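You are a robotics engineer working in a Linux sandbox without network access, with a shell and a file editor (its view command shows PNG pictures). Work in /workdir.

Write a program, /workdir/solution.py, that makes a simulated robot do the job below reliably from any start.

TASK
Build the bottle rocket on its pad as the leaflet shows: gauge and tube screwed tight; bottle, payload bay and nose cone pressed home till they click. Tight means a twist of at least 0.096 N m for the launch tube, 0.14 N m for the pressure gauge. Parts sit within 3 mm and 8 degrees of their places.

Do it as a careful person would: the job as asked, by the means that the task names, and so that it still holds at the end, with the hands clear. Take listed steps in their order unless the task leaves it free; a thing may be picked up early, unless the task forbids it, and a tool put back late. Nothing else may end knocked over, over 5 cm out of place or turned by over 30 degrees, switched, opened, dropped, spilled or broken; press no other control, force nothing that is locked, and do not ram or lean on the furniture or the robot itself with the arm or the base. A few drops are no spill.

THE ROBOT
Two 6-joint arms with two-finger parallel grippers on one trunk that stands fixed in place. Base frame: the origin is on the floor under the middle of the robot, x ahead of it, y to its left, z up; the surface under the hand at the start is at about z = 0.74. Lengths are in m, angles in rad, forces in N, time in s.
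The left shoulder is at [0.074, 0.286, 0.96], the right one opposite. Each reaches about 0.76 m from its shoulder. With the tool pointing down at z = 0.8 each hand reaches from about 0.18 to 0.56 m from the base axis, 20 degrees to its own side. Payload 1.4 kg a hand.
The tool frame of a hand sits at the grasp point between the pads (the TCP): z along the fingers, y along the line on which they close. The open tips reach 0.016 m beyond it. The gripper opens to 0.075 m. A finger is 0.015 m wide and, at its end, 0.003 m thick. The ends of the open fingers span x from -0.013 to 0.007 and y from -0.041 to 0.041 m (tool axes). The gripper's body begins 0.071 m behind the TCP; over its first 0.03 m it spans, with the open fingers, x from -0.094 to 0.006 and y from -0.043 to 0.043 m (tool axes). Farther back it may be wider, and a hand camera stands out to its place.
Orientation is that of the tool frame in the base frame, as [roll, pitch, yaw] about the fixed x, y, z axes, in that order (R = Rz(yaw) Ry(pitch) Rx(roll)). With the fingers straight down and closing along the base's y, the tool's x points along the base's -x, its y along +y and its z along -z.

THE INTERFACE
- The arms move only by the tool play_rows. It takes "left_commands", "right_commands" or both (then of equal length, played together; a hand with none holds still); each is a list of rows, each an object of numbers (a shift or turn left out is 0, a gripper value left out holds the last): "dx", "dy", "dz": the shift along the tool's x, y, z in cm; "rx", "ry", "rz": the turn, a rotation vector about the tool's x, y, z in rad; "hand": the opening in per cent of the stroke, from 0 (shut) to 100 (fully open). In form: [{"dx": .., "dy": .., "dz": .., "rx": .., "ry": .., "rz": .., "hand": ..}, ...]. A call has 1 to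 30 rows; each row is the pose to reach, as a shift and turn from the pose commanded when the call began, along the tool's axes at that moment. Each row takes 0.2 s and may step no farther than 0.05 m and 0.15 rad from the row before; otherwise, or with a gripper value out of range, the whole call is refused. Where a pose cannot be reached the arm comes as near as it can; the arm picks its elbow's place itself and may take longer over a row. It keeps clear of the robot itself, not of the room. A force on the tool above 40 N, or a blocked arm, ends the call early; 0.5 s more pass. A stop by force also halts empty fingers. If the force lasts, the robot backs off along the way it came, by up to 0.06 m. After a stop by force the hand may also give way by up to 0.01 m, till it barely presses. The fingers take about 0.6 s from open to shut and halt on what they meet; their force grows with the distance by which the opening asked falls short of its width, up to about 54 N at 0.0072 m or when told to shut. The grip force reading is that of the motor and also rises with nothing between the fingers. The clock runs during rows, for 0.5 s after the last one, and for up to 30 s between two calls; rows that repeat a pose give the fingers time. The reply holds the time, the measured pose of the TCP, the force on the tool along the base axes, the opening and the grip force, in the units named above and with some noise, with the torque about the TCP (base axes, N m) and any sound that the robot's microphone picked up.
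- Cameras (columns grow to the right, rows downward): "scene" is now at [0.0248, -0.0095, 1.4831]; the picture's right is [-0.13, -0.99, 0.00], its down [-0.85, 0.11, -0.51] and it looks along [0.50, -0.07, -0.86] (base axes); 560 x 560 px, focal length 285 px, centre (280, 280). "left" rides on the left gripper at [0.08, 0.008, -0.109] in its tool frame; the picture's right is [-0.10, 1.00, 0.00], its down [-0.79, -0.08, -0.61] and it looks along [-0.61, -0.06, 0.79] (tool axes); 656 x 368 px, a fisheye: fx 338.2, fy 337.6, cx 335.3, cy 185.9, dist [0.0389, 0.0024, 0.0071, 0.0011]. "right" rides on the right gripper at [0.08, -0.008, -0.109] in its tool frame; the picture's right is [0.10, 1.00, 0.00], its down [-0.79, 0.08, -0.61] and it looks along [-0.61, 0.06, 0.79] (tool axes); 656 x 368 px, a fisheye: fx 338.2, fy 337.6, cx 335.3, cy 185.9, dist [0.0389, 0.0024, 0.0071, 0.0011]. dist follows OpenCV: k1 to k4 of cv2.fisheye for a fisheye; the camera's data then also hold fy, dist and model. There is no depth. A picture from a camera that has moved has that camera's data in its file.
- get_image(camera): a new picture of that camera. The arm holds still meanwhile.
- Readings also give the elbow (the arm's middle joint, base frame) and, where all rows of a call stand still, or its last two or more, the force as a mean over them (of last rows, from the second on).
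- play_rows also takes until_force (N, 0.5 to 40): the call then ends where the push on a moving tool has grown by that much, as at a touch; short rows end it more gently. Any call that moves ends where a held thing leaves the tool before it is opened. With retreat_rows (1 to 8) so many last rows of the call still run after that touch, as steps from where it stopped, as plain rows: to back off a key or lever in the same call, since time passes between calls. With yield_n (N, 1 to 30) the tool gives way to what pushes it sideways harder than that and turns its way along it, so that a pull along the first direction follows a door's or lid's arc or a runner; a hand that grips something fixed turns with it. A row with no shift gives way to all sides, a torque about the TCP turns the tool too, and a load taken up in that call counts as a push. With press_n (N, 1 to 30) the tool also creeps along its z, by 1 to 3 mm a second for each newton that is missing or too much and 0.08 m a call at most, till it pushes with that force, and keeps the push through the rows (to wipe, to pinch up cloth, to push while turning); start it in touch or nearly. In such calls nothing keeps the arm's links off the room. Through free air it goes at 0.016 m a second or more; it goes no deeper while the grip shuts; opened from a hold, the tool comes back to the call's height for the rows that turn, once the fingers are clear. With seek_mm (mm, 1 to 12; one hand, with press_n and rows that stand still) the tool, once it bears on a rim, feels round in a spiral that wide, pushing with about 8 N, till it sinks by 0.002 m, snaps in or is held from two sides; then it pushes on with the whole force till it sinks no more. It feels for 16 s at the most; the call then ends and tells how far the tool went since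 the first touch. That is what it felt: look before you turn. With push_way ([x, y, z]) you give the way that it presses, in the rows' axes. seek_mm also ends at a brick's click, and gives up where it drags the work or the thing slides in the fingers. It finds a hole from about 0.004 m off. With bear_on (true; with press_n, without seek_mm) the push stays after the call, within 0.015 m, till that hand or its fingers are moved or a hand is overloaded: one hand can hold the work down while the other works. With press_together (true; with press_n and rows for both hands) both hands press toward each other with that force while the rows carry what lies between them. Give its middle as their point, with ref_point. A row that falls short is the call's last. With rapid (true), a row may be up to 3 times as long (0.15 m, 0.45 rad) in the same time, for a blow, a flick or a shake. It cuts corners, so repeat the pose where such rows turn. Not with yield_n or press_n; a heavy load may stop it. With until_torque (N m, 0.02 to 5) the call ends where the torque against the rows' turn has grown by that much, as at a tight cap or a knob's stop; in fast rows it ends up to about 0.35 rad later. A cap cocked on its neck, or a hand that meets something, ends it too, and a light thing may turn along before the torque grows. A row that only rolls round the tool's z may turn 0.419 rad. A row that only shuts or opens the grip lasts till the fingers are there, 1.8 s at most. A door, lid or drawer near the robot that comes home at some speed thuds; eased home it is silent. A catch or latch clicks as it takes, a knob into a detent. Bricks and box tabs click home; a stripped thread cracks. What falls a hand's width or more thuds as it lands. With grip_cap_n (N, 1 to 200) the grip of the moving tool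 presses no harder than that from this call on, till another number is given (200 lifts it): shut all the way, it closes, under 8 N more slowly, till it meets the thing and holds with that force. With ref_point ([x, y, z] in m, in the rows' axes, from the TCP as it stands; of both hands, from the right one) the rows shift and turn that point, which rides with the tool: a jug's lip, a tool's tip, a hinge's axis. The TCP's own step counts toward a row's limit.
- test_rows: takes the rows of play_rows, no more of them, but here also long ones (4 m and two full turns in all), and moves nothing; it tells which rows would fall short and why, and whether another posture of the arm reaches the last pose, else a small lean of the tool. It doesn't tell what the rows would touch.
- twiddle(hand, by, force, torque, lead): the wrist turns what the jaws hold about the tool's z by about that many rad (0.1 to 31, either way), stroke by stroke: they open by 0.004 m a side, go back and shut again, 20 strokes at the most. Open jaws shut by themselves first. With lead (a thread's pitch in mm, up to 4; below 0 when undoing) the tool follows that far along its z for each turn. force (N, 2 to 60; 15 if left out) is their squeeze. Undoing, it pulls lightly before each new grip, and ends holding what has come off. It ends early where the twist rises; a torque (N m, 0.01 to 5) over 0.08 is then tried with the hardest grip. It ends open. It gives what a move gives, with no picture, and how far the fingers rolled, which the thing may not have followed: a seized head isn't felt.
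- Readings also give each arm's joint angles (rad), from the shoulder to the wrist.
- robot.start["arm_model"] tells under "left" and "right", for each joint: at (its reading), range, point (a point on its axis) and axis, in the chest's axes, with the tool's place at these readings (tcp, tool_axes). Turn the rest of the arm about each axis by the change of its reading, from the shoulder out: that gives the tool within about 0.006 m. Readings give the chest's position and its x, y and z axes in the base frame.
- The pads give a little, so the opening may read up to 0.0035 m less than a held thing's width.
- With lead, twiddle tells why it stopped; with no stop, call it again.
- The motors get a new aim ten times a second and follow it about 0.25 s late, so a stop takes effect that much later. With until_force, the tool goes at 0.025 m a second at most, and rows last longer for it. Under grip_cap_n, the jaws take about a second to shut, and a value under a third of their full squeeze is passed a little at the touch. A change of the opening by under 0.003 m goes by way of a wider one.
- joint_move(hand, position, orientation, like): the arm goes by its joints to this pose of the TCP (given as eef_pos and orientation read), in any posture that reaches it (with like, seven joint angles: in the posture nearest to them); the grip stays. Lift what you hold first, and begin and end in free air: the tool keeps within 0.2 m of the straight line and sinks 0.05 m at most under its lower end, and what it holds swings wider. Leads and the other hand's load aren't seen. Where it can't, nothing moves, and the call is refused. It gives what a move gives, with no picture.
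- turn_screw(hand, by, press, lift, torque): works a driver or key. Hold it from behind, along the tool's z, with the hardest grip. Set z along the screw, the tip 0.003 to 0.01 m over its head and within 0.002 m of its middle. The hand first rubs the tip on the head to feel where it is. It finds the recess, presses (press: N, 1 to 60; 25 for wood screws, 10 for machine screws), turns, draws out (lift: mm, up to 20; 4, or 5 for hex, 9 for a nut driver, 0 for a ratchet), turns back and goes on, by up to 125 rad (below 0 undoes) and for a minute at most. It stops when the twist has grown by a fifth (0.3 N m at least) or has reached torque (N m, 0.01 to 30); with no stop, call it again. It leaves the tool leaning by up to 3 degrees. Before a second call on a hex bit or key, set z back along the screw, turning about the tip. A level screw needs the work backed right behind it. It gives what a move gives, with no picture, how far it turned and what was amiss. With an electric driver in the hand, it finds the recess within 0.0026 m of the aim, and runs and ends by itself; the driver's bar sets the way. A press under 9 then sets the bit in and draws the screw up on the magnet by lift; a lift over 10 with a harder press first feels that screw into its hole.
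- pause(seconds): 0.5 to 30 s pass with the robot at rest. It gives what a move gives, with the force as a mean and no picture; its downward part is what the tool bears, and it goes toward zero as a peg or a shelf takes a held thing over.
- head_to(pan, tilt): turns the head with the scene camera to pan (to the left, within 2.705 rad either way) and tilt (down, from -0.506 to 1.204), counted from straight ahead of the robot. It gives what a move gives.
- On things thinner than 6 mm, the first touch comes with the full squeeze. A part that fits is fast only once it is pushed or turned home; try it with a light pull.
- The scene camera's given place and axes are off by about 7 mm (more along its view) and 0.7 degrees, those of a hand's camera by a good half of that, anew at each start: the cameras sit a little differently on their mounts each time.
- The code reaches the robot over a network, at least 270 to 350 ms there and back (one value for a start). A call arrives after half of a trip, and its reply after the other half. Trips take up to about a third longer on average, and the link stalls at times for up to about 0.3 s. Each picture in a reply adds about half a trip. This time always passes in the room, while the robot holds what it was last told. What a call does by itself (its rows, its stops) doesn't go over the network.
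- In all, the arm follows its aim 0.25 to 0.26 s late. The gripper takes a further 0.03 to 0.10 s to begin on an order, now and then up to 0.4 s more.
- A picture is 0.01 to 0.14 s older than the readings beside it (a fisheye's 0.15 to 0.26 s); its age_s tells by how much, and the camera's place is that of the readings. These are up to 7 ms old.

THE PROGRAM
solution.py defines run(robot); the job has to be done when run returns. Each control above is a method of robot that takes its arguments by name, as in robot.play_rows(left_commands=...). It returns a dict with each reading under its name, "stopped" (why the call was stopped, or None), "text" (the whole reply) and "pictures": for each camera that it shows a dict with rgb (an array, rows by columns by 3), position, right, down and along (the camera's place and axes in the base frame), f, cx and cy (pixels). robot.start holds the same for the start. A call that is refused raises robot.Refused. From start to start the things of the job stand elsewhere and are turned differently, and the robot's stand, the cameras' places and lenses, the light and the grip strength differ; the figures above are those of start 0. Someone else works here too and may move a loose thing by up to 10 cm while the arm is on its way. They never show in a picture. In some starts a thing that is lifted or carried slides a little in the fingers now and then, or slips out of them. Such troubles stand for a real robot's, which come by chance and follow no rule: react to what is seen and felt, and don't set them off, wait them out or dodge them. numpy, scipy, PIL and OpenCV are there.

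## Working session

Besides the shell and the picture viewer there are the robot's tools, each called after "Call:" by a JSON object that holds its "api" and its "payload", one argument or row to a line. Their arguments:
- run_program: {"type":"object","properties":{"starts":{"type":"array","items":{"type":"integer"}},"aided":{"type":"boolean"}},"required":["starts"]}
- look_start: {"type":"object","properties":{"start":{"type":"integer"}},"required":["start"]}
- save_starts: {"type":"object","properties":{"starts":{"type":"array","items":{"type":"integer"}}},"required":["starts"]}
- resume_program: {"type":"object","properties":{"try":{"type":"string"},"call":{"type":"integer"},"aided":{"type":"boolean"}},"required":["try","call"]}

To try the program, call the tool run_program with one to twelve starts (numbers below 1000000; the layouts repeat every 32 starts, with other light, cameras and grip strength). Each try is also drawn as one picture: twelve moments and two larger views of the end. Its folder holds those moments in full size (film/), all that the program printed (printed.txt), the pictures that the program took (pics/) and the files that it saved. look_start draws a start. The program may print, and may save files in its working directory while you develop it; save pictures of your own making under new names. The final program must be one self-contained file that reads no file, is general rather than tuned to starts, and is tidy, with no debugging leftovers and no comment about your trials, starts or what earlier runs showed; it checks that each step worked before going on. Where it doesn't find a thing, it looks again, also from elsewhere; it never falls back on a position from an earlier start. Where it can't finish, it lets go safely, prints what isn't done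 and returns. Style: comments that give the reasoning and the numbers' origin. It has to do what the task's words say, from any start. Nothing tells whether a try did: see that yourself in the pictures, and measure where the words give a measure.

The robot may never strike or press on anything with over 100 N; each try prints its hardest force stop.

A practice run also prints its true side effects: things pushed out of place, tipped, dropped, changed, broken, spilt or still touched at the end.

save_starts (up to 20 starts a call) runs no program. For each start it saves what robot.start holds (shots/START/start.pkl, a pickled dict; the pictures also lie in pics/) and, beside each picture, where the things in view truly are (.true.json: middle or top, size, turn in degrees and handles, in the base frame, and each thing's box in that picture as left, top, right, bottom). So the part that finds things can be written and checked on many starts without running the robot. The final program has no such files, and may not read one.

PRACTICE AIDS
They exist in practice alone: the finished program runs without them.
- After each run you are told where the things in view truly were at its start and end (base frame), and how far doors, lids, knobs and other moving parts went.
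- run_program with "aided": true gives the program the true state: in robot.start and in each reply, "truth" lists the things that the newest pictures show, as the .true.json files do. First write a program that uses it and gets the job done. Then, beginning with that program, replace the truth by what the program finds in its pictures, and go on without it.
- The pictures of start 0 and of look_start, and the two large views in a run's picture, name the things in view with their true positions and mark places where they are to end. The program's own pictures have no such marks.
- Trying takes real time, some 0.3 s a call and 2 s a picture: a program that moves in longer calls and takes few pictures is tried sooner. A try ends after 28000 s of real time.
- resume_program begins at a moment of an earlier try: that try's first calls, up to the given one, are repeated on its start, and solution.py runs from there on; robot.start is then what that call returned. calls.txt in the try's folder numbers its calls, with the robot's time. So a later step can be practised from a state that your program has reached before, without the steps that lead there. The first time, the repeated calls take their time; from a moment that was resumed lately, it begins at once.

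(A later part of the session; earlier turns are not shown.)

```bash
cd /workdir; cat src/l_hands.py
```

```text
# ---------------------------------------------------------------------------
# Taking, lowering, turning and letting go
# ---------------------------------------------------------------------------

@dataclass
class Seat:
    """The place that a thing is to take: at local on a base, or in the room if there is none."""
    thing: Thing
    base: Thing
    local: np.ndarray
    fit: Fit
    aside: np.ndarray = 0       # where it is being tried, counted from where it seems to be

    def pose(self):
        return self.base.pose() @ self.local if self.base else self.local

    def there(self):
        """The thing's pose, counted from the seat."""
        return inv(self.pose()) @ self.thing.pose()

    def height(self):
        return self.there()[2, 3]

    def tool(self, height):
        """Where the tool is when the thing that it holds is so high over the seat."""
        T = shifted(self.pose() @ frame(height * UP), self.aside) @ inv(self.thing.local)
        along_pads = unit(np.cross(T[:3, 1], UP))
        inward = level(heading(shoulder(self.thing.parent.side) - T[:3, 3]))
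        return shifted(T, self.fit.short * along_pads * (along_pads @ inward))

    def haunts(self):
        """Poses on the base in which a thing that is missed may turn up: home, or caught on the mouth."""
        poses = [shifted(self.local, height * UP) for height in (0, self.fit.mouth) if self.base]
        if self.base and self.thing.kind == 'seal':     # canted, it hangs on the tube's top or wedges lower down
            poses += [self.local @ frame((self.fit.mouth - 0.004) * UP, rot(22 * DEG * level(a * DEG)))
                      @ frame(-self.thing.shape.centre) for a in range(0, 360, 45)]
            poses += [shifted(self.local, height * UP) for height in np.arange(0.016, 0.07, 0.012)]
        return poses

    def guesses(self):
        """Offsets at which to try the thing: a sunflower spiral, whose points lie evenly a play apart."""
        return [0.75 * self.fit.play * math.sqrt(k) * level(2.4 * k) for k in range(12)]


class Hands(Scout):
    def __init__(self, robot):
        super().__init__(robot)
        self.grip = None    # the grip that was taken last
        for thing in self.parts['tube'], *self.world.fins:
            thing.seat = Seat(thing, thing.parent, thing.local, INTO_RACK)

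    def held(self):
        return next((thing for thing in self.world.things if thing.parent in self.arms), None)

    @staticmethod
    def holds(arm, grip):
        """Whether the fingers have stopped where the thing's width should stop them."""
        return abs(arm.gap - grip.width) < min(0.003, 0.6 * grip.width)

    def take(self, thing, arm, grip, spin):
        """Close the hand on a thing. It is looked at on the way, as it may have been moved."""
        planned = thing.pose()

        def aim(back, up=0):
            return shifted(spun(thing.pose(), spin) @ grip.pose @ frame([0, 0, -back]), up * UP)

        # Fingers that stand on the table can't be steered, so the hand is brought in line above it.
        balls = placed(aim(0), hand_balls(grip.opening))
        over = max(self.world.ground(thing.place()) + 0.0045 - (balls[:, 2] - balls[:, 3]).min(), 0)
        # A pale part hardly shows against the wall. So it takes proof of absence to doubt a part that is
        # in a holder, and ever more to doubt a loose one again.
        needed = UNSEEN if thing.parent else 0.2 - 0.1 * min(self.world.setbacks, 3)
        arm.opening = grip.opening
        self.travel(arm, aim(grip.back))
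        for back in (grip.back, 0):
            self.look(arm, thing)
            if thing.parent not in self.arms and self.world.scores.get(thing, 1) < needed:
                self.doubt(thing)
                raise Trouble(f'the {thing.kind} is not where it was')
            if norm(offset(planned, thing.pose()) / six(15, 15, 15, 20, 20, 20)) > 1:
                raise Trouble(f'the {thing.kind} has moved')
            if back:
                arm.settle(aim(back), 0.002, 0.004, 2)
                arm.line(aim(0.012, over))
                arm.trim(aim(0.012, over))
            arm.settle(aim(0, over), pace=0.004)
        if over > 0.003:
            arm.press(aim(0), thing.place(), 2.5)      # the table sets the height better than the joints can
        elif over > 0.001:
            arm.line(aim(0, -over / 2), 0.004)
        self.shut(thing, arm, grip, spin)

    def take_in_place(self, seat, angle):
        """Take hold of a part where it sits. Returns the arm, and how much of angle it can turn it by."""
        arm, grip, spin, part = Router(self.world, seat.thing).swing(angle)
        self.take(seat.thing, arm, grip, spin)
        seat.local, seat.aside = spun(seat.local, heading(seat.there()[:3, 0])), 0
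        return arm, part

    def doubt(self, thing):
        """Have a thing sought anew, unless it is in a hand or part of the rocket."""
        if thing.known() and thing.parent not in self.arms and not thing.built:
            thing.missed_at += [thing.middle()] * (thing.parent is None)
            self.world.lose(thing)

    def shut(self, thing, arm, grip, spin):
        arm.grip(grip.shut, SQUEEZE[thing.kind])
        note(f'gap {arm.gap * 1e3:.1f}') #DEV
        thing.touched, arm.heard = True, ''
        if not self.holds(arm, grip):
            self.release(arm, grip)
            self.doubt(thing)
            raise Trouble(f'the {thing.kind} is not well between the fingers')
        # The pads centre the thing between them and square it to their faces.
        seen, meant = inv(arm.tool) @ spun(thing.pose(), spin), inv(grip.pose)
        point = carry(meant, grip.point)
        local = shifted(swung(meant, point, rot_y(offset(meant, seen)[4])),
                        (carry(seen, grip.point) - point) * [1, 0, 1])
        for rider in self.world.things:
            if rider.parent is thing:
                rider.local = frame(R=rot_z(-spin)) @ rider.local
        thing.put(arm, local, six(1, 0.4, 1, 0.7, 2, 0.7), point)
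        self.grip = grip

    @staticmethod
    def release(arm, grip):
        arm.grip(grip.opening)
        arm.line(arm.tool @ frame([0, 0, -grip.back]), 0.012)

    def rake(self, thing):
        """Draw a part nearer with the fingertips, which reach farther out than they can grip."""
        upright = thing.parent is None and lean(thing.pose()) < COCKED
        hook = upright and thing.kind in HOLLOWS and Router(self.world, thing).hook()
        if not hook:
            self.doubt(thing)
            raise Trouble(f'no way to bring the {thing.kind} to its place')
        arm, tool, pull = hook
        note(f'=== rake {thing.kind}') #DEV
        arm.opening = 0
        self.travel(arm, shifted(thing.pose() @ tool, 0.02 * UP))
        for height in (0.02, 0.01):
            self.look(arm, thing)
            arm.settle(shifted(thing.pose() @ tool, height * UP))
        # Sent 5 mm too low, the tips bear on the part with some 2 N.
        start = shifted(thing.pose() @ tool, -0.005 * UP)
        arm.line(start, 0.004)
        arm.follow(arm.reach([shifted(start, k * pull) for k in np.linspace(0, 1, 8)]), 0.006)
        arm.line(shifted(arm.tool, 0.04 * UP))
        self.world.lose(thing)

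    def hand_over(self, thing, tool, grip, spin):
        """Hold a thing out at a pose of the tool, and take it from there with the other hand."""
        giver, held_by = thing.parent, self.grip
        self.travel(giver, tool)
        self.watch(thing)
        self.take(thing, self.other(giver), grip, spin)
        self.release(giver, held_by)
        self.park(giver)
        self.watch(thing)

    def watch(self, thing, base=None):
        """Look at a held thing, and at its base. It may have slid up or down the pads, or tipped."""
        arm, grip, before = thing.parent, self.grip, thing.local
        gone = not self.holds(arm, grip)
        if not gone:
            up = arm.tool[2, :3]
            thing.blur(six(0.2, 0.1, 0.6, 0.1, 0.7, 0.1), carry(thing.local, grip.point),
                       rot_y(math.atan2(up[0], up[2])))
            self.look_closely(thing, *[base] * bool(base))
            # The fingers don't close on the seal's going, so only the pictures tell of that.
            slid = norm(carry(grip.pose @ thing.local, grip.point) - grip.point)
            gone = thing.kind == 'seal' and (self.world.scores.get(thing, 1) < 0.13 or slid > 0.01)
        if gone:
            self.world.lose(thing)
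            self.release(arm, grip)
            raise Trouble(f'the {thing.kind} is no longer between the fingers')
        if base and self.world.scores.get(base, 1) < UNSEEN:
            if self.world.scores.get(self.parts['pad'], 1) < SEEN:
                self.doubt(self.parts['pad'])
            raise Trouble(f'the {base.kind} is not where it was')
        if base and base.built and lean(base.local) > COCKED:
            raise Trouble(f'the {base.kind} has been cocked')
        # Against the wall a pale part shows faintly even if all is well, so less is asked each time.
        faint = self.world.scores.get(thing, 1) < 0.1 - 0.05 * self.world.setbacks
        if base and (faint or norm(offset(before, thing.local)[3:]) > 10 * DEG):
            raise Trouble(f'the {thing.kind} does not sit in the hand as it did')

    def lift(self, thing, height=LIFT):
        """Lift a held thing; if it is still on its seat, then until it is clear of that."""
        arm, seat = thing.parent, thing.seat
        if seat and norm(seat.there()[:2, 3]) < 0.025:
            height = max(height, seat.fit.clear + HOVER - seat.height())
            self.world.jostle()
        arm.line(shifted(arm.tool, (height + 2 * SAG) * UP), 0.01)
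        self.watch(thing)

    def lower(self, seat):
        """Bring a held thing over its seat and down into it. Where it meets a rim, it is lifted
        off and tried a little to one side: the joints stick too much for it to be rubbed in."""
        thing, fit, arm = seat.thing, seat.fit, seat.thing.parent
        arm.heard = ''
        self.travel(arm, seat.tool(fit.clear + HOVER))
        thing.seat = seat
        self.watch(thing, seat.base)
        start = fit.gate() + 0.0115
        for height in np.linspace(fit.clear + 0.014, start, 2 + int((fit.clear - fit.gate()) / 0.02)):
            arm.line(seat.tool(height))
            arm.trim(seat.tool(height), 0.7)
        if seat.base:
            down = (fit.rests - seat.height()) * UP
            self.lend_an_eye(arm, thing, [down, down - self.grip.back * arm.tool[:3, 2], 0.02 * UP])
        for seat.aside in seat.guesses():
            sunk = self.sink(seat, start) and self.press_down(seat)
            if seat.base and seat.base.built:
                seat.base.blur(six(0.7, 0.7, 0.2, 0.3, 0.3, 4))     # rubbing may have dragged it round
            if sunk or not seat.base or self.has_clicked(seat):
                return
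            # On turning back, the joints' friction swallows 8 to 14 mm of the command.
            arm.line(seat.tool(start + 0.015), 0.01)
            arm.line(seat.tool(start))
            # Meeting the rim may have pushed it askew.
            thing.blur(six(1, 0.1, 1.5, 0.3, 4, 0.3), carry(thing.local, self.grip.point))
        raise Trouble(f'the {thing.kind} does not go in')

    def sink(self, seat, asked):
        """Lower a thing from the height to which it has been sent, for as long as it follows, and steer
        its foot to the seat's axis on the way. Returns whether it has got past the mouth.

        The steps are even, since each change of pace shifts the sticking joints by up to 2 mm."""
        thing, fit, arm = seat.thing, seat.fit, seat.thing.parent
        behind, soft = 0, thing.kind == 'seal'
        note(f'aligned {thing.kind} aside', seat.aside * 1e3) #DEV
        for i in itertools.count():
            if i in (0, 2) and seat.base:
                self.watch(thing, seat.base)
            before = seat.height()
            if before < fit.rests + 0.001:
                break
            step = 0.008 if before < fit.mouth - 0.004 else np.clip(2 * fit.play, 0.0018, 0.004)
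            step = min(step, before - fit.rests + 0.001)
            asked -= step
            arm.line(seat.tool(asked), 0.006)
            height = seat.height()
            aim = seat.tool(height)
            note(f'  to {asked * 1e3:.1f} h {height * 1e3:.1f} off', (thing.place() - (aim @ thing.local)[:3, 3])[:2] * 1e3, offset(aim, arm.tool)[3:] / DEG, 'F', arm.force, arm.heard) #DEV
            if (seat.base and fit.mouth - 0.015 < height < fit.gate() + 0.002
                    and norm(carry(aim, thing.local[:3, 3]) - thing.place()) > 0.0045):
                return soft     # it is sliding down the outside; the seal is rolling, and best let go
            # In free air, too, the hand sticks now and then for up to 7 mm of the command. So falling
            # behind counts only at heights where there is something to meet.
            may_meet = not soft and (height < fit.mouth + 0.003 or abs(height - fit.gate()) < 0.003)
            behind = max(behind + step - (before - height), 0) * may_meet
            if before - height < 0.4 * step and (behind > 0.006 or height - asked > 0.014):
                break
            if behind < 0.0035 and before > fit.mouth - 0.001:
                # Each step lands some 0.5 mm astray, so ever less is made of a single miss.
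                arm.trim(aim, max(0.8 - 0.15 * i, 0.35) * np.array([1, 1, 0, 0.5, 0.5, 0.5]), thing.place())
        return seat.height() < max(fit.mouth - 0.003, fit.rests + 0.003)

    def press_down(self, seat):
        """Press a thing on for as long as it gives. Returns whether it has gone all the way."""
        thing, fit, arm = seat.thing, seat.fit, seat.thing.parent
        for _ in range(10):
            before = seat.height()
            force = fit.push if before < fit.rests + 0.002 else fit.shove
            if force:
                arm.press(seat.tool(before), thing.place(), force)
                note(f'  press h {seat.height() * 1e3:.1f} off', offset(seat.tool(seat.height()), arm.tool) / six(*[1] * 6), 'F', arm.force, arm.heard) #DEV
            if seat.height() > before - 0.0015:
                break
        return self.click_home(seat) if fit.snaps else not fit.shove or seat.height() < fit.rests + 0.004

    @staticmethod
    def has_clicked(seat):
        """Whether the part that is held over a seat has been heard to snap into it."""
        return seat and seat.fit.snaps and 'snap' in seat.thing.parent.heard

    def click_home(self, seat):
        """Press a part ever harder until it has clicked and is down. Returns whether it is.

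        A pull would tell nothing: the rocket stands loose on its tube and would come along."""
        thing, arm = seat.thing, seat.thing.parent
        for force in (11, 16, 22):
            if seat.height() > 0.012 or self.has_clicked(seat) and seat.height() < 0.0015:
                break
            arm.press(seat.tool(seat.height()), thing.place(), force)
            note(f'  click {force} h {seat.height() * 1e3:.1f} F', arm.force, arm.heard) #DEV
        return seat.height() < (0.006 if self.has_clicked(seat) else 0.002)

    def let_go(self, seat):
        """Open the hand, draw it back, and see where the thing has come to rest."""
        arm = seat.thing.parent
        arm.ease()
        self.leave(seat)
        self.draw_back(arm, seat.thing)

    def draw_back(self, arm, thing):
        arm.line(arm.tool @ frame([0, 0, -self.grip.back]), 0.012)
        self.look_closely(thing)

    def leave(self, seat):
        """Open the hand. The thing is taken to stay upright over its seat, turned as it was held."""
        there = seat.there()
        seat.thing.parent.grip(self.grip.opening)
        if seat.base:
            shift, sigma = np.clip(there[2, 3], 0, 0.006) / 2 * UP, six(0.8, 0.8, 4, 1.5, 1.5, 1.5)
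        else:
            shift, sigma = seat.local[:3, :3] @ there[:3, 3] * [1, 1, 0], six(2, 2, 0.1, 0, 0, 2)
        seat.thing.put(seat.base, spun(shifted(seat.local, shift), heading(there[:3, 0])), sigma)

    @staticmethod
    def arc(arm, start, axis, angle, sink=0.0):
        """The joint readings that swing the tool from start about the z of axis, sinking on the way."""
        shares = np.linspace(0, 1, int(abs(angle) / 0.05) + 2)[1:]
        return arm.reach([shifted(swung(start, axis[:3, 3], rot(axis[:3, 2] * angle * k)), -sink * k * UP)
                          for k in shares])

    @staticmethod
    def turned(start, end, about):
        """The turn about the upright from one pose to another; it is taken to be near about."""
        return wrap(heading((end @ inv(start))[:3, 0]) - about) + about
```

```bash
cd /workdir; cat src/k_scout.py src/e_world.py
```

```text
# ---------------------------------------------------------------------------
# Looking and moving about
# ---------------------------------------------------------------------------

class Scout:
    def __init__(self, robot):
        self.robot = robot
        self.world = World(robot.start, functools.partial(Arm, robot))
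        self.arms, self.parts = self.world.arms, self.world.parts

    def look(self, arm, *focus, widely=False):
        for _ in range(3):
            picture = self.robot.get_image(camera=arm.name)['pictures'][arm.name]
            # An arm at rest creeps by up to 3 mm. If it still swings, the picture can't be placed.
            if norm(offset(arm.reading @ arm.camera_mount, camera_pose(picture)) / six(4, 4, 4, 1, 1, 1)) < 1:
                break
            note('  swinging', offset(arm.reading @ arm.camera_mount, camera_pose(picture)) / six(*[1] * 6)) #DEV
            arm.play([arm.command])
        return self.world.study(picture, arm.camera, focus, widely)

    def look_closely(self, *focus):
        """Look with each hand that is out over the table. The view from the side has the last word."""
        scores, views = {}, []
        for arm in sorted(self.arms, key=lambda arm: arm is not focus[0].parent):
            if not arm.parked:
                views.append(self.look(arm, *focus))
                scores.update({t: max(s, scores.get(t, -1)) for t, s in self.world.scores.items()})
        self.world.scores = scores
        return views

    def other(self, arm):
        return self.arms[self.arms[0] is arm]

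    def look_from_above(self):
        for arm in self.arms:
            self.park(arm)
        picture = self.robot.get_image(camera='scene')['pictures']['scene']
        self.world.head.local = camera_pose(picture)
        return self.world.study(picture, self.world.head_camera)

    def travel(self, arm, T):
        """Go to T by a clear way, the other arm having made room."""
        self.park(self.other(arm))
        self.move(arm, T)

    def move(self, arm, T):
        if arm.adrift:
            arm.take_bearings()
        space = Space(self.world, arm, loaded=True)
        gap = max(arm.gap, arm.opening)
        q = space.path(arm.reach([T])[0], gap)
        arm.lead = np.array([0, 0, SAG, 0, 0, 0])
        room = minimum_filter1d(space.clearance(q, gap), 9)     # so that it slows down in good time
        if not arm.follow(q, np.clip(0.005 + 1.2 * room, 0.008, 0.045)):
            raise Trouble(f'the {arm.name} arm was stopped: {arm.stopped}')

    def park(self, arm):
        if not arm.parked and not any(thing.parent is arm for thing in self.world.things):
            self.move(arm, self.post(arm, 65, 0.27, 1.0, 10, 65))
            arm.parked = True

    @staticmethod
    def post(arm, bearing, out, z, tilt, facing):
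        """A pose by bearing and distance from the shoulder; degrees count to the arm's own side."""
        place = shoulder(arm.side) + out * level(arm.side * bearing * DEG)
        return frame([*place[:2], z], pointing(arm.side * facing * DEG, tilt * DEG))

    def lend_an_eye(self, arm, thing, moves):
        """Bring the other hand's camera to where it sees a held thing's foot across the view of
        the holding hand, which tells depth poorly. It leaves room for some moves of that hand."""
        helper, foot = self.other(arm), thing.place()
        way, far, dip, aside, tilt = np.array(list(itertools.product(
            np.arange(0, 360, 15) * DEG, (0.2, 0.25, 0.3, 0.36), np.array([15, 25, 35, 45]) * DEG,
            np.array([-35, 0, 35]) * DEG, np.array([10, 22, 34, 46]) * DEG))).T
        rays = np.cos(dip)[:, None] * level(way) - np.sin(dip)[:, None] * UP
        tools = frame(foot - far[:, None] * rays, pointing(way + aside, tilt)) @ frame(-helper.camera.local[:3, 3])
        x, y, z = np.einsum('nij,ni->jn', (tools @ helper.camera.local)[:, :3, :3], rays)
        across, down = abs(np.arctan2(x, z)) / DEG, np.arctan2(y, z) / DEG
        # The fingers fill the middle of the picture's lower half.
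        shown = (across < 38) & (down > -20) & (down < np.where(across > 26, 8, -9))
        q = helper.solve(tools)
        able = shown & (slack(q) > 0.15)
        rays, far, tools, q = rays[able], far[able], tools[able], q[able]
        if not len(q):
            return
        space = Space(self.world, helper)
        space.other = np.vstack([space.other + [*move, 0] for move in (np.zeros(3), *moves)])
        worth = norm(np.cross(rays, unit(foot - arm.camera.place()))) / (far + 0.1)
        bodies = arm.bodies(helper.camera) + [(t.shape, t.pose(), t) for t in self.world.things
                                              if t.known() and t is not thing]
        points, best = carry(thing.pose(), thing.shape.skin), []
        for i in np.argsort(-worth):
            if len(best) < 25 and space.clearance(q[i:i + 1], helper.gap)[0] > 0.025:
                eye = (tools[i] @ helper.camera.local)[:3, 3]
                hidden = cast(bodies, eye, unit(points - eye))[0] < norm(points - eye) - 0.003
                best.append((worth[i] * (1 - hidden.mean()), i))
        for worth, i in sorted(best)[:-4:-1]:
            with contextlib.suppress(Trouble):
                note(f'helper worth {worth:.1f} far {far[i]}') #DEV
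                return self.move(helper, tools[i])

    def survey(self):
        """Find everything. Seeing the same things from many postures also tells the arms' errors."""
        world = self.world
        self.polls = {} #DEV
        self.robot.head_to(pan=0, tilt=0.95)
        views = [self.look_from_above()]
        for arm, post in itertools.product(self.arms, SURVEY):
            for kind in LANDMARKS:
                if not self.parts[kind].found:
                    world.find(self.parts[kind], views[-1:], SURE, fallen=False)
            self.travel(arm, self.post(arm, *post))
            views.append(self.look(arm, widely=True))
        # What shows surely is placed first, so that no doubtful thing can take its place.
        things = [self.parts[kind] for kind in TELLTALES if kind not in ('tube', 'fin')]
        for needed, fallen in (SURE, False), (SEEN, True), (SEEN / 2, False):
            for thing in things:
                if needed == SURE or not thing.found:
                    world.find(thing, views, needed, fallen)
                    self.polls[thing.kind] = world.polls #DEV

    def seek(self, thing):
        """Find a thing, if it has been lost sight of: from above, then from ever more sides.
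        Whatever else is missing is sought along with it."""
        if thing.known():
            return
        note(f'=== seek {thing.kind}') #DEV
        views = [self.look_from_above()]
        last = thing.last_place if thing.last_place is not None else self.parts['pad'].place()
        posts = sorted(((arm, self.post(arm, *post)) for arm in self.arms for post in SURVEY),
                       key=lambda p: norm(carry(p[1], [-0.08, 0, 0.2]) - last))
        for count, (arm, T) in enumerate(posts, 1):
            with contextlib.suppress(Trouble):
                self.travel(arm, shifted(T, 0.02 * UP))
                views.append(self.look(arm))
            # After setbacks it may be a look-alike that is found first, so more views are waited for.
            if count % 2 or count < 2 * min(self.world.setbacks, 5):
                continue
            for lost in self.world.things:
                if not lost.found and lost.kind != 'rocket':
                    self.world.find(lost, views, np.interp(count, (2, 8, 12), (SURE, SEEN, 0.7 * SEEN)))
                    note('  find', lost.kind, self.world.polls, lost.parent and lost.parent.kind) #DEV
            if thing.known():
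                return
        raise Trouble(f'the {thing.kind} is not to be seen')


SAG = 0.003     # how far below its command the tool usually comes to rest
LANDMARKS = ('pad', 'rack', 'stand', 'can', 'collar', 'nose')      # plain to see from afar
# For each arm, the arguments of Scout.post() from which its camera takes in its half of the table.
SURVEY = [(45, 0.2, 0.97, 0, 20), (15, 0.38, 0.97, 4, -60), (-30, 0.43, 0.97, 12, -55),
          (0, 0.36, 1.0, 28, -5), (-15, 0.32, 0.97, 0, 10), (-45, 0.2, 0.97, 0, 5)]


# ---------------------------------------------------------------------------
# What is where: one Kalman filter over the arms' errors, the cameras and the things
# ---------------------------------------------------------------------------

class Filter:
    def __init__(self):
        self.members = []
        self.P = np.zeros((0, 0))

    def enrol(self, member, sigma):
        """Give a member its share of the state, and return where that lies."""
        start = len(self.P)
        self.P = np.pad(self.P, (0, len(sigma)))
        self.P[start:, start:] = np.diag(np.square(sigma))
        self.members.append(member)
        return slice(start, len(self.P))

    def correct(self, step):
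        for member in self.members:
            if step[member.at].any():
                member.correct(step[member.at])

    @contextlib.contextmanager
    def supposing(self):
        """What is changed or learnt in here is forgotten afterwards."""
        P, saved = self.P.copy(), [dict(vars(member)) for member in self.members]
        yield
        self.P = P
        for member, fields in zip(self.members, saved):
            vars(member).update(fields)


class Node:
    """A frame that rides on a parent (None: the room). Its place there is being estimated."""

    def __init__(self, state, parent=None, local=np.eye(4), sigma=np.zeros(6)):
        self.state, self.parent, self.local = state, parent, local
        self.at = state.enrol(self, sigma)

    def pose(self):
        return self.parent.pose() @ self.local if self.parent else self.local

    def place(self):
        return self.pose()[:3, 3]

    def jacobian(self):
        """The twist of this frame in the room for each unit of the state."""
        if self.parent:
            J, axes = self.parent.jacobian(), self.parent.pose()[:3, :3]
        else:
            J, axes = np.zeros((6, len(self.state.P))), np.eye(3)
        J[:, self.at] += pose_twists(self.place(), axes)
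        return J

    def correct(self, step):
        self.local = nudged(self.local, step)

    def blur(self, sigma, pivot=None, axes=np.eye(3)):
        """Allow that it has shifted, and turned about a pivot; all is given in its parent's frame."""
        M = pose_twists(np.zeros(3) if pivot is None else pivot - self.local[:3, 3], axes)
        self.state.P[self.at, self.at] += M * np.square(sigma) @ M.T

    def put(self, parent, local, sigma, pivot=None):
        """Forget where it was."""
        self.parent, self.local = parent, local
        self.state.P[self.at] = self.state.P[:, self.at] = 0
        self.blur(sigma, pivot)


class Thing(Node):
    def __init__(self, state, kind, *where):
        super().__init__(state, *where)
        self.kind, self.shape = kind, SHAPES[kind]
        self.found = self.parent is not None
        self.built = False      # it has been fitted to the rocket
        self.screwed = False    # it may be caught in its thread, and would take the pad along if lifted
        self.touched = False    # it has been between the fingers, and so may have fallen over
        self.seat = None        # the place in which it has last stood or been tried
        self.last_place = None
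        self.missed_at = []     # places on the table at which it was sought in vain

    def known(self):
        return self.found and (not isinstance(self.parent, Thing) or self.parent.known())

    def rides_on(self, other):
        return other in (self, self.parent) or isinstance(self.parent, Thing) and self.parent.rides_on(other)

    def middle(self):
        return carry(self.pose(), self.shape.centre)


class Finger(Node):
    """Seeing the fingers tells how the camera sits on the hand."""

    def __init__(self, arm, side):
        self.state, self.parent, self.side = arm.state, arm, side
        self.kind, self.shape = 'finger', FINGERS[side]

    @property
    def local(self):
        return frame([0, self.side * self.parent.gap / 2, 0])

    def jacobian(self):
        return self.parent.jacobian()


class ArmModel:
    """Where an arm truly is, given its readings.

    The readings are off by an offset in each joint, by the joints' give under the arm's weight,
    by a shift and tilt of the mount, and by a small rest that changes from posture to posture."""

    # In that order: six offsets, four gives (rad for each N m), three shifts, two tilts, and the rest.
    TYPICAL = np.r_[np.zeros(6), 0, 0, 0.01, 0.008, np.zeros(4), -0.018, np.zeros(6)]
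    DRIFT = six(0.7, 0.7, 0.7, 0.08, 0.08, 0.08)
    SPREAD = np.r_[0.015, 0.015, 0.02, 0.04, 0.04, 0.025, 0.001, 0.0015, 0.006, 0.008,
                   0.004, 0.004, 0.005, 0.004, 0.007, DRIFT]

    def __init__(self, state, name, start):
        self.state, self.name, self.side = state, name, 1 if name == 'left' else -1
        self.errors = self.TYPICAL.copy()
        self.at = state.enrol(self, self.SPREAD)
        self.q = None
        self.read(start)
        self.fingers = [Finger(self, side) for side in (-1, 1)]
        self.camera_mount = inv(self.reading) @ camera_pose(start['pictures'][name])
        self.camera = Node(state, self, self.camera_mount, six(3, 2.5, 4, 0.3, 0.3, 0.3))

    def read(self, reply):
        position, angles, self.gap, self.force, self.moment = (
            np.array(reply[f'{self.name}_{key}'])
            for key in ('eef_pos', 'orientation', 'finger_gap', 'wrist_force', 'moment'))
        self.reading = frame(position, Rotation.from_euler('xyz', angles).as_matrix())
        q = inverse(self.side, self.reading)
        if self.q is not None:
            rest = slice(self.at.stop - 6, self.at.stop)
            keep = math.exp(-norm(q - self.q) / 0.4)
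            self.errors[-6:] *= keep
            self.state.P[rest] *= keep
            self.state.P[:, rest] *= keep
            self.state.P[rest, rest] += np.diag(self.DRIFT ** 2 * (1 - keep ** 2))
        self.q = q
        self.correct(0)

    def correct(self, step):
        self.errors = self.errors + step
        R = rot([*self.errors[13:15], 0])
        self.mount = frame(shoulder(self.side) - R @ shoulder(self.side) + self.errors[10:13], R)
        self.points, self.axes, self.tool = self.chain(self.q)

    def bend(self, q):
        bend = np.zeros_like(q) + self.errors[:6]
        bend[..., 1:5] += self.errors[6:10] * weight_torques(q)
        return bend

    def chain(self, q):
        """As forward(), but what is true when the joints read q."""
        points, axes, tool = forward(self.side, q + self.bend(q))
        return (carry(self.mount, points), axes @ self.mount[:3, :3].T,
                nudged(self.mount @ tool, self.errors[-6:]))

    def solve(self, T):
        """What the joints have to read for the tool to be truly at T."""
        q = inverse(self.side, inv(self.mount) @ nudged(T, -self.errors[-6:]))
        return q - self.bend(q - self.bend(q))

    def pose(self):
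        return self.tool

    def jacobian(self):
        J = np.zeros((6, len(self.state.P)))
        joints = twists(self.axes, self.points)
        J[:, self.at] = np.hstack([joints, joints[:, 1:5] * weight_torques(self.q),
                                   pose_twists(self.points[0])[:, :5],
                                   pose_twists(self.tool[:3, 3])])
        return J

    def bodies(self, camera):
        """What of this arm may hide things from a camera."""
        links = [(LINK, frame(a, onto(UP, b - a))) for a, b in zip(self.points[1:3], self.points[2:4])]
        case = [] if camera is self.camera else [(CAMERA_CASE, self.tool)]
        return ([(shape, T, None) for shape, T in links + case + [(PALM, self.tool)]]
                + [(finger.shape, finger.pose(), finger) for finger in self.fingers])


def camera_pose(picture):
    return frame(picture['position'], Rotation.from_matrix(
        np.array([picture[axis] for axis in ('right', 'down', 'along')]).T).as_matrix())
```

```bash
cd /workdir; cat src/m_job.py
```

```text
# ---------------------------------------------------------------------------
# The job
# ---------------------------------------------------------------------------

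# The leaflet's steps: the part, its base, the height of its seat over the base's foot, and its fit.
# The squeezed seal rubs on the tube, and an arm that meets resistance gives way outward, which would
# roll the seal's near side up onto the tube's chamfer. So it is brought down 2 mm short.
STEPS = [('gauge', 'stud', 0, Fit(0.0115, 0.0115, 0.0015, rests=0.006)),
         ('tube', 'socket', 0.004, Fit(0.016, 0.016, 0.0015, rests=0.006)),
         ('seal', 'tube', 0.016, Fit(0.079, 0.079, 0.001, rests=0.064, push=0, shove=0, short=0.002)),
         ('collar', 'tube', -0.004, Fit(0.028, 0.099, 0.0012)),
         ('can', 'collar', 0.038, Fit(0.008, 0.061, 0.0012)),
         *[('fin', 'can', 0, Fit(0.0443, 0.052, 0.0006, push=0, shove=3))] * 4,
         ('bottle', 'tube', 0.024, Fit(0.071, 0.073, 0.001, push=7, snaps=True)),
         ('bay', 'bottle', 0.117, Fit(0.022, 0.022, 0.001, push=7, snaps=True)),
         ('ballast', 'bay', 0.0245, Fit(0.008, 0.008, 0.0015, push=1)),
         ('chute', 'ballast', 0.013, Fit(0.005, 0.007, 0.0015, push=1)),
         ('nose', 'bay', 0.024, Fit(0.0086, 0.0475, 0.001, push=7, snaps=True))]
LATE_PARTS = ('bottle', 'bay', 'ballast', 'chute', 'nose')
PITCH = 0.002       # of both threads
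MOST_TURNS = 4      # they take up to three
# The twist, in N m, at which the turning ends: nearly three times the 0.14 and 0.096 that the task
# asks for, since the wrist's friction takes a share that can't be told apart.
THREADS = dict(gauge=0.4, tube=0.28)
ANY_TURN = np.arange(0, TURN, SPIN_STEP)


class Job(Hands):
    def work(self):
        self.survey()
        self.persist(self.look_ahead)
        for number, step in enumerate(STEPS):
            if done(self, number, step[0]): continue #DEV
            mark(self) #DEV
            self.persist(self.add, *step)
            if step[0] in ('fin', 'bottle', 'nose') and not self.free_rails():
                self.persist(self.square_fins, (2 if step[0] == 'fin' else 4) * DEG)

    def persist(self, task, *arguments):
        """Do a task, and begin it anew from wherever things are if it runs into trouble."""
        for self.world.setbacks in range(10):
            try:
                return task(*arguments)
            except Trouble as trouble:
                note('TROUBLE', trouble) #DEV
                last = trouble
                with contextlib.suppress(Trouble):
                    self.recover()
        raise last

    def recover(self):
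        """Get the hands free of whatever went wrong."""
        thing = self.held()
        self.world.jostle()
        if thing and (thing.built or thing.screwed or self.has_clicked(thing.seat)):
            self.let_go(thing.seat)
        elif thing:
            thing.parent.ease()
            self.lift(thing, 0)

    def add(self, kind, base_kind, height, fit):
        """Fetch a part and fit it."""
        base, held = self.parts[base_kind], self.held()
        # After setbacks a new grip may do better.
        if held and (held.kind != kind or self.world.setbacks % 3 == 2 or self.can_is_cocked()):
            self.set_aside(held)
        self.rotate_can(0)
        thing = self.held() or self.parts.get(kind) or self.next_fin()
        note(f'=== {kind}') #DEV
        seat = thing.seat if thing.seat and thing.seat.base is base else None     # of an earlier attempt
        if seat and not thing.found and kind not in THREADS and not fit.snaps:
            with contextlib.suppress(Trouble):
                return self.check_seat(seat)
        self.seek(thing)
        if seat and thing.parent is base:
            low = seat.height() < fit.rests + 0.005
            if low and kind in THREADS:
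                return self.screw(seat)
            if low and fit.snaps and self.world.setbacks % 4:
                self.take_in_place(seat, DEG)
                self.press_down(seat)
                return self.finish(seat)
            if self.shows_home(seat):
                return self.confirm(seat)
            # Is the seal's high side, 10.5 mm from its middle, past the chamfer at the tube's top?
            if kind == 'seal' and seat.height() + 0.0105 * math.sin(lean(seat.there())) < fit.mouth - 0.0045:
                return self.sweep(seat)

        def goals(router):
            if kind == 'fin':
                return ([router.station(base.pose() @ rail, base, fit) for rail in self.free_rails()]
                        + ([] if router.in_hand else self.turned_rails(router, fit)))
            return [router.station(base.pose() @ frame(height * UP), base, fit, ANY_TURN, kind in THREADS)]

        thing.screwed = False
        seat = self.bring(thing, goals)
        return self.screw(seat) if kind in THREADS else self.finish(seat)

    def finish(self, seat):
        clicked = self.has_clicked(seat)
        self.let_go(seat)
        self.confirm(seat, clicked)

    def bring(self, thing, goals):
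        """Take a thing to one of the stations that goals(router) gives, by way of other places if
        need be, and lower it there. Returns its seat; it is still held."""
        for _ in range(14):
            self.seek(self.parts['pad'])
            self.seek(thing)
            leg = self.next_leg(thing, goals)
            if leg.cost == np.inf:
                self.make_room(thing)
                continue
            note(f'leg {leg.cost:.1f} {leg.arm.name} tilt {math.degrees(math.acos(-leg.grip.pose[2, 2])):.0f}', 'goal' if leg.end is leg.goal else 'air' if leg.meeting else leg.end.pose[:3, 3] * 100) #DEV
            if leg.goal.turn:
                self.rotate_can(leg.goal.turn)
            elif thing.parent not in self.arms:
                self.take(thing, leg.arm, leg.grip, leg.taken_at)
                self.lift(thing)
            elif leg.meeting:
                self.hand_over(thing, *leg.meeting)
            else:
                base, pose = leg.end.base, spun(leg.end.pose, leg.left_at)
                seat = Seat(thing, base, inv(base.pose()) @ pose if base else pose, leg.end.fit)
                self.lower(seat)
                if leg.end is leg.goal:
                    return seat
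                self.let_go(seat)
        raise Trouble(f'the {thing.kind} has been set down time and again')

    def next_leg(self, thing, goals):
        """Plan a thing's route. Odd grips are thought of only if the good ones won't do well."""
        router = Router(self.world, thing, self.grip if thing.parent in self.arms else None)
        leg = router.route(goals(router))
        if router.in_hand or leg.cost < 5 * LEG_COST:
            return leg
        router = Router(self.world, thing, odd=True)
        return min(leg, router.route(goals(router)), key=lambda leg: leg.cost)

    def loose_parts(self):
        return [t for t in self.world.things if t.found and t.parent is None and t.kind not in FURNITURE]

    def can_take(self, thing):
        return any(Router(self.world, thing, odd=odd).source().cost.min() < 8 for odd in (False, True))

    def make_room(self, thing):
        """Set aside a part that keeps the hands from a thing, or else draw the thing nearer."""
        for other in sorted(self.loose_parts(), key=lambda t: norm(t.place() - thing.place()))[:5]:
            if other is not thing and not self.held():
                other.found = False
                helps = self.can_take(thing)
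                other.found = True
                if helps and not self.can_take(thing) and self.can_take(other):
                    return self.set_aside(other)
        self.rake(thing)

    def look_ahead(self):
        """Set aside the parts that the finished rocket would shut in."""
        rocket = self.parts['rocket']
        for thing in filter(None, [self.held(), *self.loose_parts()]):
            rocket.found = True
            shut_in = thing.kind in LATE_PARTS and not self.can_take(thing)
            rocket.found = False
            if thing.parent in self.arms or shut_in and self.can_take(thing):
                self.set_aside(thing)

    def set_aside(self, thing, height=0):
        """Put a part well clear of the rocket, of the robot, and of the ways to the farthest parts."""
        note(f'=== aside {thing.kind}') #DEV
        avoid = [np.linspace(self.parts['socket'].place(), (0.15, 0, TABLE), 9)]
        avoid += [np.linspace(shoulder(np.sign(t.place()[1])), t.place(), 20)[8:]
                  for t in self.loose_parts() if t is not thing and t.place()[0] > 0.62]

        def goals(router):
            stations = [station for more in router.relays(height) for station in more if not station.giver]
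            for station in stations:
                apart = norm((np.vstack(avoid) - station.pose[:3, 3])[:, :2]).min()
                station.cost += 0 if station.base else (max(0.2 - apart, 0) / 0.03) ** 2
            return stations

        self.let_go(self.bring(thing, goals))

    def shows_home(self, seat):
        """Whether the last look found a thing in its seat: within the task's 3 mm, and upright."""
        there = seat.there()
        note(f'home? {seat.thing.kind}', there[:3, 3] * 1e3, 'lean %.1f' % (lean(there) / DEG), 'score %.2f' % self.world.scores.get(seat.thing, np.nan)) #DEV
        return self.world.scores.get(seat.thing, 0) > 0.13 and abs(there[2, 3]) < 0.003 and lean(there) < COCKED

    def confirm(self, seat, felt=False):
        """Count a part as built if it has been felt to be fast in its seat, or shows there.
        If it doesn't at once, each hand in turn goes to have a better look."""
        thing, lookouts, views = seat.thing, list(self.arms), []
        while not (self.shows_home(seat) or felt):
            if not lookouts:
                self.doubt(thing)
                if not thing.found:
                    self.world.find(thing, views, 0.4)
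                    note('  find', thing.kind, self.world.polls, thing.parent and thing.parent.kind) #DEV
                raise Trouble(f'the {thing.kind} does not sit in its place')
            self.lend_an_eye(lookouts.pop(), thing, [])
            views += self.look_closely(thing)
        thing.put(seat.base, spun(seat.local, heading(seat.there()[:3, 0])), six(0.4, 0.4, 0.6, 0.4, 0.4, 1))
        thing.built = True

    def check_seat(self, seat):
        """See whether a part that is not in a hand has dropped into its seat."""
        thing = seat.thing
        thing.put(seat.base, seat.local, six(0.8, 0.8, 3, 1.5, 1.5, 1.5))
        thing.found = True
        self.world.scores.pop(thing, None)
        self.confirm(seat)

    def sweep(self, seat):
        """Push the seal down the tube, with a fingertip on either side. Where it has wedged, a pull
        would only wedge it harder and drag the pad along."""
        note('=== sweep') #DEV
        router = Router(self.world, seat.thing)
        router.grips = straddles()
        station = router.station(seat.pose(), seat.base, seat.fit)
        costs = station.cost + [grip.cost for grip in router.grips]
        i, j = np.unravel_index(costs.argmin(), costs.shape)
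        if costs[i, j] == np.inf:
            raise Trouble('no way to push the seal down')
        arm, grip = self.arms[i], router.grips[j]

        def aim(height):
            return spun(seat.pose() @ frame(height * UP), station.spin[i, j]) @ grip.pose

        arm.opening = grip.opening
        self.travel(arm, aim(seat.fit.clear + HOVER))
        for height in seat.fit.clear + HOVER / 2, seat.fit.clear:
            self.look(arm, seat.base)
            arm.settle(aim(height))
        for height in np.linspace(seat.fit.clear, -0.005, 13)[1:]:
            arm.line(aim(height), 0.005)
            lag = offset(aim(height), arm.tool)[2]
            note(f'  sweep {height * 1e3:.0f}', offset(aim(height), arm.tool)[:3] * 1e3, arm.force) #DEV
            if lag > 0.012:     # some 4 N
                break
            arm.trim(aim(height + lag), [0.5, 0.5, 0, 0.5, 0.5, 0.5])
        arm.ease()
        arm.grip(0.05)
        arm.line(aim(seat.fit.clear + HOVER), 0.012)
        self.check_seat(seat)

    def screw(self, seat):
        """Turn a part clockwise, stroke by stroke, until two strokes running find it tight."""
        thing = seat.thing
        note(f'=== screw {thing.kind}') #DEV
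        again, thing.screwed = thing.screwed, True
        if thing.parent in self.arms:
            self.park(self.other(thing.parent))
            self.stroke(seat, self.room_to_turn(thing))
            self.let_go(seat)
            mark(self) #DEV
        arm, grip, spin, angle = Router(self.world, thing).swing(-TURN)
        self.take(thing, arm, grip, spin)
        total, was_tight = 0, False
        while True:
            went, tight = self.stroke(seat, angle)
            total -= went
            note(f'total {total / TURN:.2f}') #DEV
            self.leave(seat)
            if tight and was_tight or total > MOST_TURNS * TURN:
                break
            was_tight = tight
            arm.follow(self.arc(arm, thing.pose() @ grip.pose, thing.pose(), -went), 0.02)
            self.look(arm, thing)
            note('height %.1f' % (1e3 * seat.height())) #DEV
            arm.settle(spun(thing.pose(), -went) @ grip.pose)
            self.shut(thing, arm, grip, -went)
        self.draw_back(arm, thing)
        if not tight and again and thing.kind == 'tube':    # its ends look alike, so it may be in upside down
            thing.local, thing.screwed = thing.local @ frame(thing.shape.high[2] * UP, rot_x(TURN / 2)), False
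        if not tight:
            raise Trouble(f'the {thing.kind} does not get tight')
        self.confirm(seat, total > 1.2 * TURN)

    def stroke(self, seat, angle):
        """Turn a held part by up to angle. Returns how far it went, and whether it is tight."""
        arm, axis = seat.thing.parent, seat.base.pose()
        start = shifted(arm.tool, -0.003 * UP)
        free = arm.follow(self.arc(arm, start, axis, angle, -angle / TURN * PITCH), 0.012, until_torque=0.15)
        went = stop = self.turned(start, arm.tool, angle / 2)
        note(f'stroke {went:.2f} of {angle:.2f} M', (arm.moment * 100), 'F', arm.force, 'lag %.0f' % (arm.roll_lag() * 1e3)) #DEV
        if free or arm.stopped == 'out of reach' and went < -0.3:
            return went, False
        arm.lead[3:] = 0
        aim, upright = went, -arm.tool[2, 2]
        while aim > max(angle - 0.1, stop - 0.7):
            aim -= 0.05 if arm.roll_lag() < 0.015 else 0.025
            arm.line(shifted(swung(start, axis[:3, 3], rot_z(aim)), aim / TURN * PITCH * UP))
            went = self.turned(start, arm.tool, angle / 2)
            note(f'  step {aim:.3f} {went:.3f} M', (arm.moment * 100), 'F', arm.force, 'lag %.0f' % (arm.roll_lag() * 1e3)) #DEV
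            # The wrist's lag is a truer measure of the twist than the torque that is read.
            if arm.roll_lag() > 0.01 + THREADS[seat.thing.kind] * upright / STIFFNESS[5]:
                return went, True
        return went, False

    def room_to_turn(self, thing):
        """How far clockwise the hand can turn a thing with the grip in which it has brought it."""
        router = Router(self.world, thing, self.grip)
        costs = router.costs(spun(thing.pose(), -np.arange(1, 19) * SPIN_STEP), 0)[self.arms.index(thing.parent), :, -1]
        return -SPIN_STEP * max(np.cumprod(costs < costs[0] + 2.5).sum(), 1)

    def free_rails(self):
        taken = [fin.local[:3, 3] for fin in self.world.fins if fin.built]
        return [rail for rail in RAILS if all(norm(rail[:3, 3] - p) > 0.02 for p in taken)]

    def next_fin(self):
        """One that has gone astray, else the nearest: its slot is then free for passing on the far ones."""
        return min((fin for fin in self.world.fins if not fin.built),
                   key=lambda fin: fin.place()[0] * (fin.known() and fin.parent is not self.parts['can']))

    def turned_rails(self, router, fit):
        """The stations that a fin could go to if the can, which is loose, were turned first."""
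        can, rails = self.parts['can'], self.free_rails()
        saved, options = can.local, []
        askew = heading((inv(self.parts['pad'].pose()) @ can.pose())[:3, 0])
        for facing in np.arange(0, TURN, 15 * DEG) - askew:
            turn, rail = min(((wrap(facing - heading(rail[:3, 0])), rail) for rail in rails), key=lambda p: abs(p[0]))
            can.local = spun(saved, turn)
            station = router.station(can.pose() @ rail, can, fit)
            station.cost += 1 + 0.2 * abs(turn) + 0.3 * (abs(wrap(askew + turn, TURN / 4)) > 0.1)
            station.turn = turn * (abs(turn) > 0.1)
            options.append(station)
        can.local = saved
        return options

    def can_is_cocked(self):
        return self.parts['can'].built and lean(self.parts['can'].local) > COCKED

    def rotate_can(self, angle):
        """Turn the can on the collar, and set it upright if it isn't."""
        can, collar, seat = self.parts['can'], self.parts['collar'], self.parts['can'].seat
        while (cocked := self.can_is_cocked()) or abs(angle) > 1.5 * DEG:
            note(f'turn can {angle / DEG:.0f} {cocked}') #DEV
            arm, part = self.take_in_place(seat, angle or DEG)
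            if cocked:
                arm.settle(seat.tool(0.01))
                arm.press(seat.tool(0), can.place(), 3)
            start = arm.tool
            arm.follow(self.arc(arm, start, collar.pose(), part), 0.012)
            arm.settle(swung(start, collar.place(), rot_z(part)))
            angle -= self.turned(start, arm.tool, part)
            self.let_go(seat)
            self.confirm(seat)

    def square_fins(self, within):
        """See that the fins stand square to the pad, as the leaflet shows them. The can is loose, and
        whatever rubs on it turns it."""
        can, turns = self.parts['can'], np.arange(-40, 50, 5) * DEG
        for idle in self.arms * 3:
            views = [self.look(arm, self.parts['pad']) for arm in self.arms if not arm.parked]
            scores = np.array([self.world.poll(can, spun(can.pose(), turn), views)[0] for turn in turns])
            if scores.max() < SEEN or not scores.all():     # the fins are not well in view
                self.lend_an_eye(idle, can, [])
                continue
            turn = turns[np.argmax(scores - 0.1 * abs(turns))]
            self.world.anchor(can, can.parent, spun(can.local, turn), six(0.4, 0.4, 0.6, 0.4, 0.4, 4), views)
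            askew = wrap(heading((inv(self.parts['pad'].pose()) @ can.pose())[:3, 0]), TURN / 4)
            note(f'askew {askew / DEG:.1f}') #DEV
            if abs(askew) < within:
                return
            self.rotate_can(-askew)

    def wind_up(self):
        """Put down what is still held, as low as the hand can get it, and get the hands clear."""
        for height in (0, 0, 0.01, 0.02, 0.04):
            with contextlib.suppress(Trouble):
                self.recover()
            with contextlib.suppress(Trouble):
                if self.held():
                    self.set_aside(self.held(), height)
        if self.held():
            print(f'The {self.held().kind} is still in the hand: there is no safe way to put it down.')
        for arm in self.arms:
            with contextlib.suppress(Trouble):
                self.park(arm)

    def missing(self):
        return [thing.kind for thing in self.world.things
                if thing.kind in HOLDS and not thing.built]


def run(robot):
    job = Job(robot)
    try:
        job.work()
    except Trouble as trouble:
        print(f'Given up, because {trouble}. Not fitted: {", ".join(job.missing()) or "nothing"}.')
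    job.wind_up()
```

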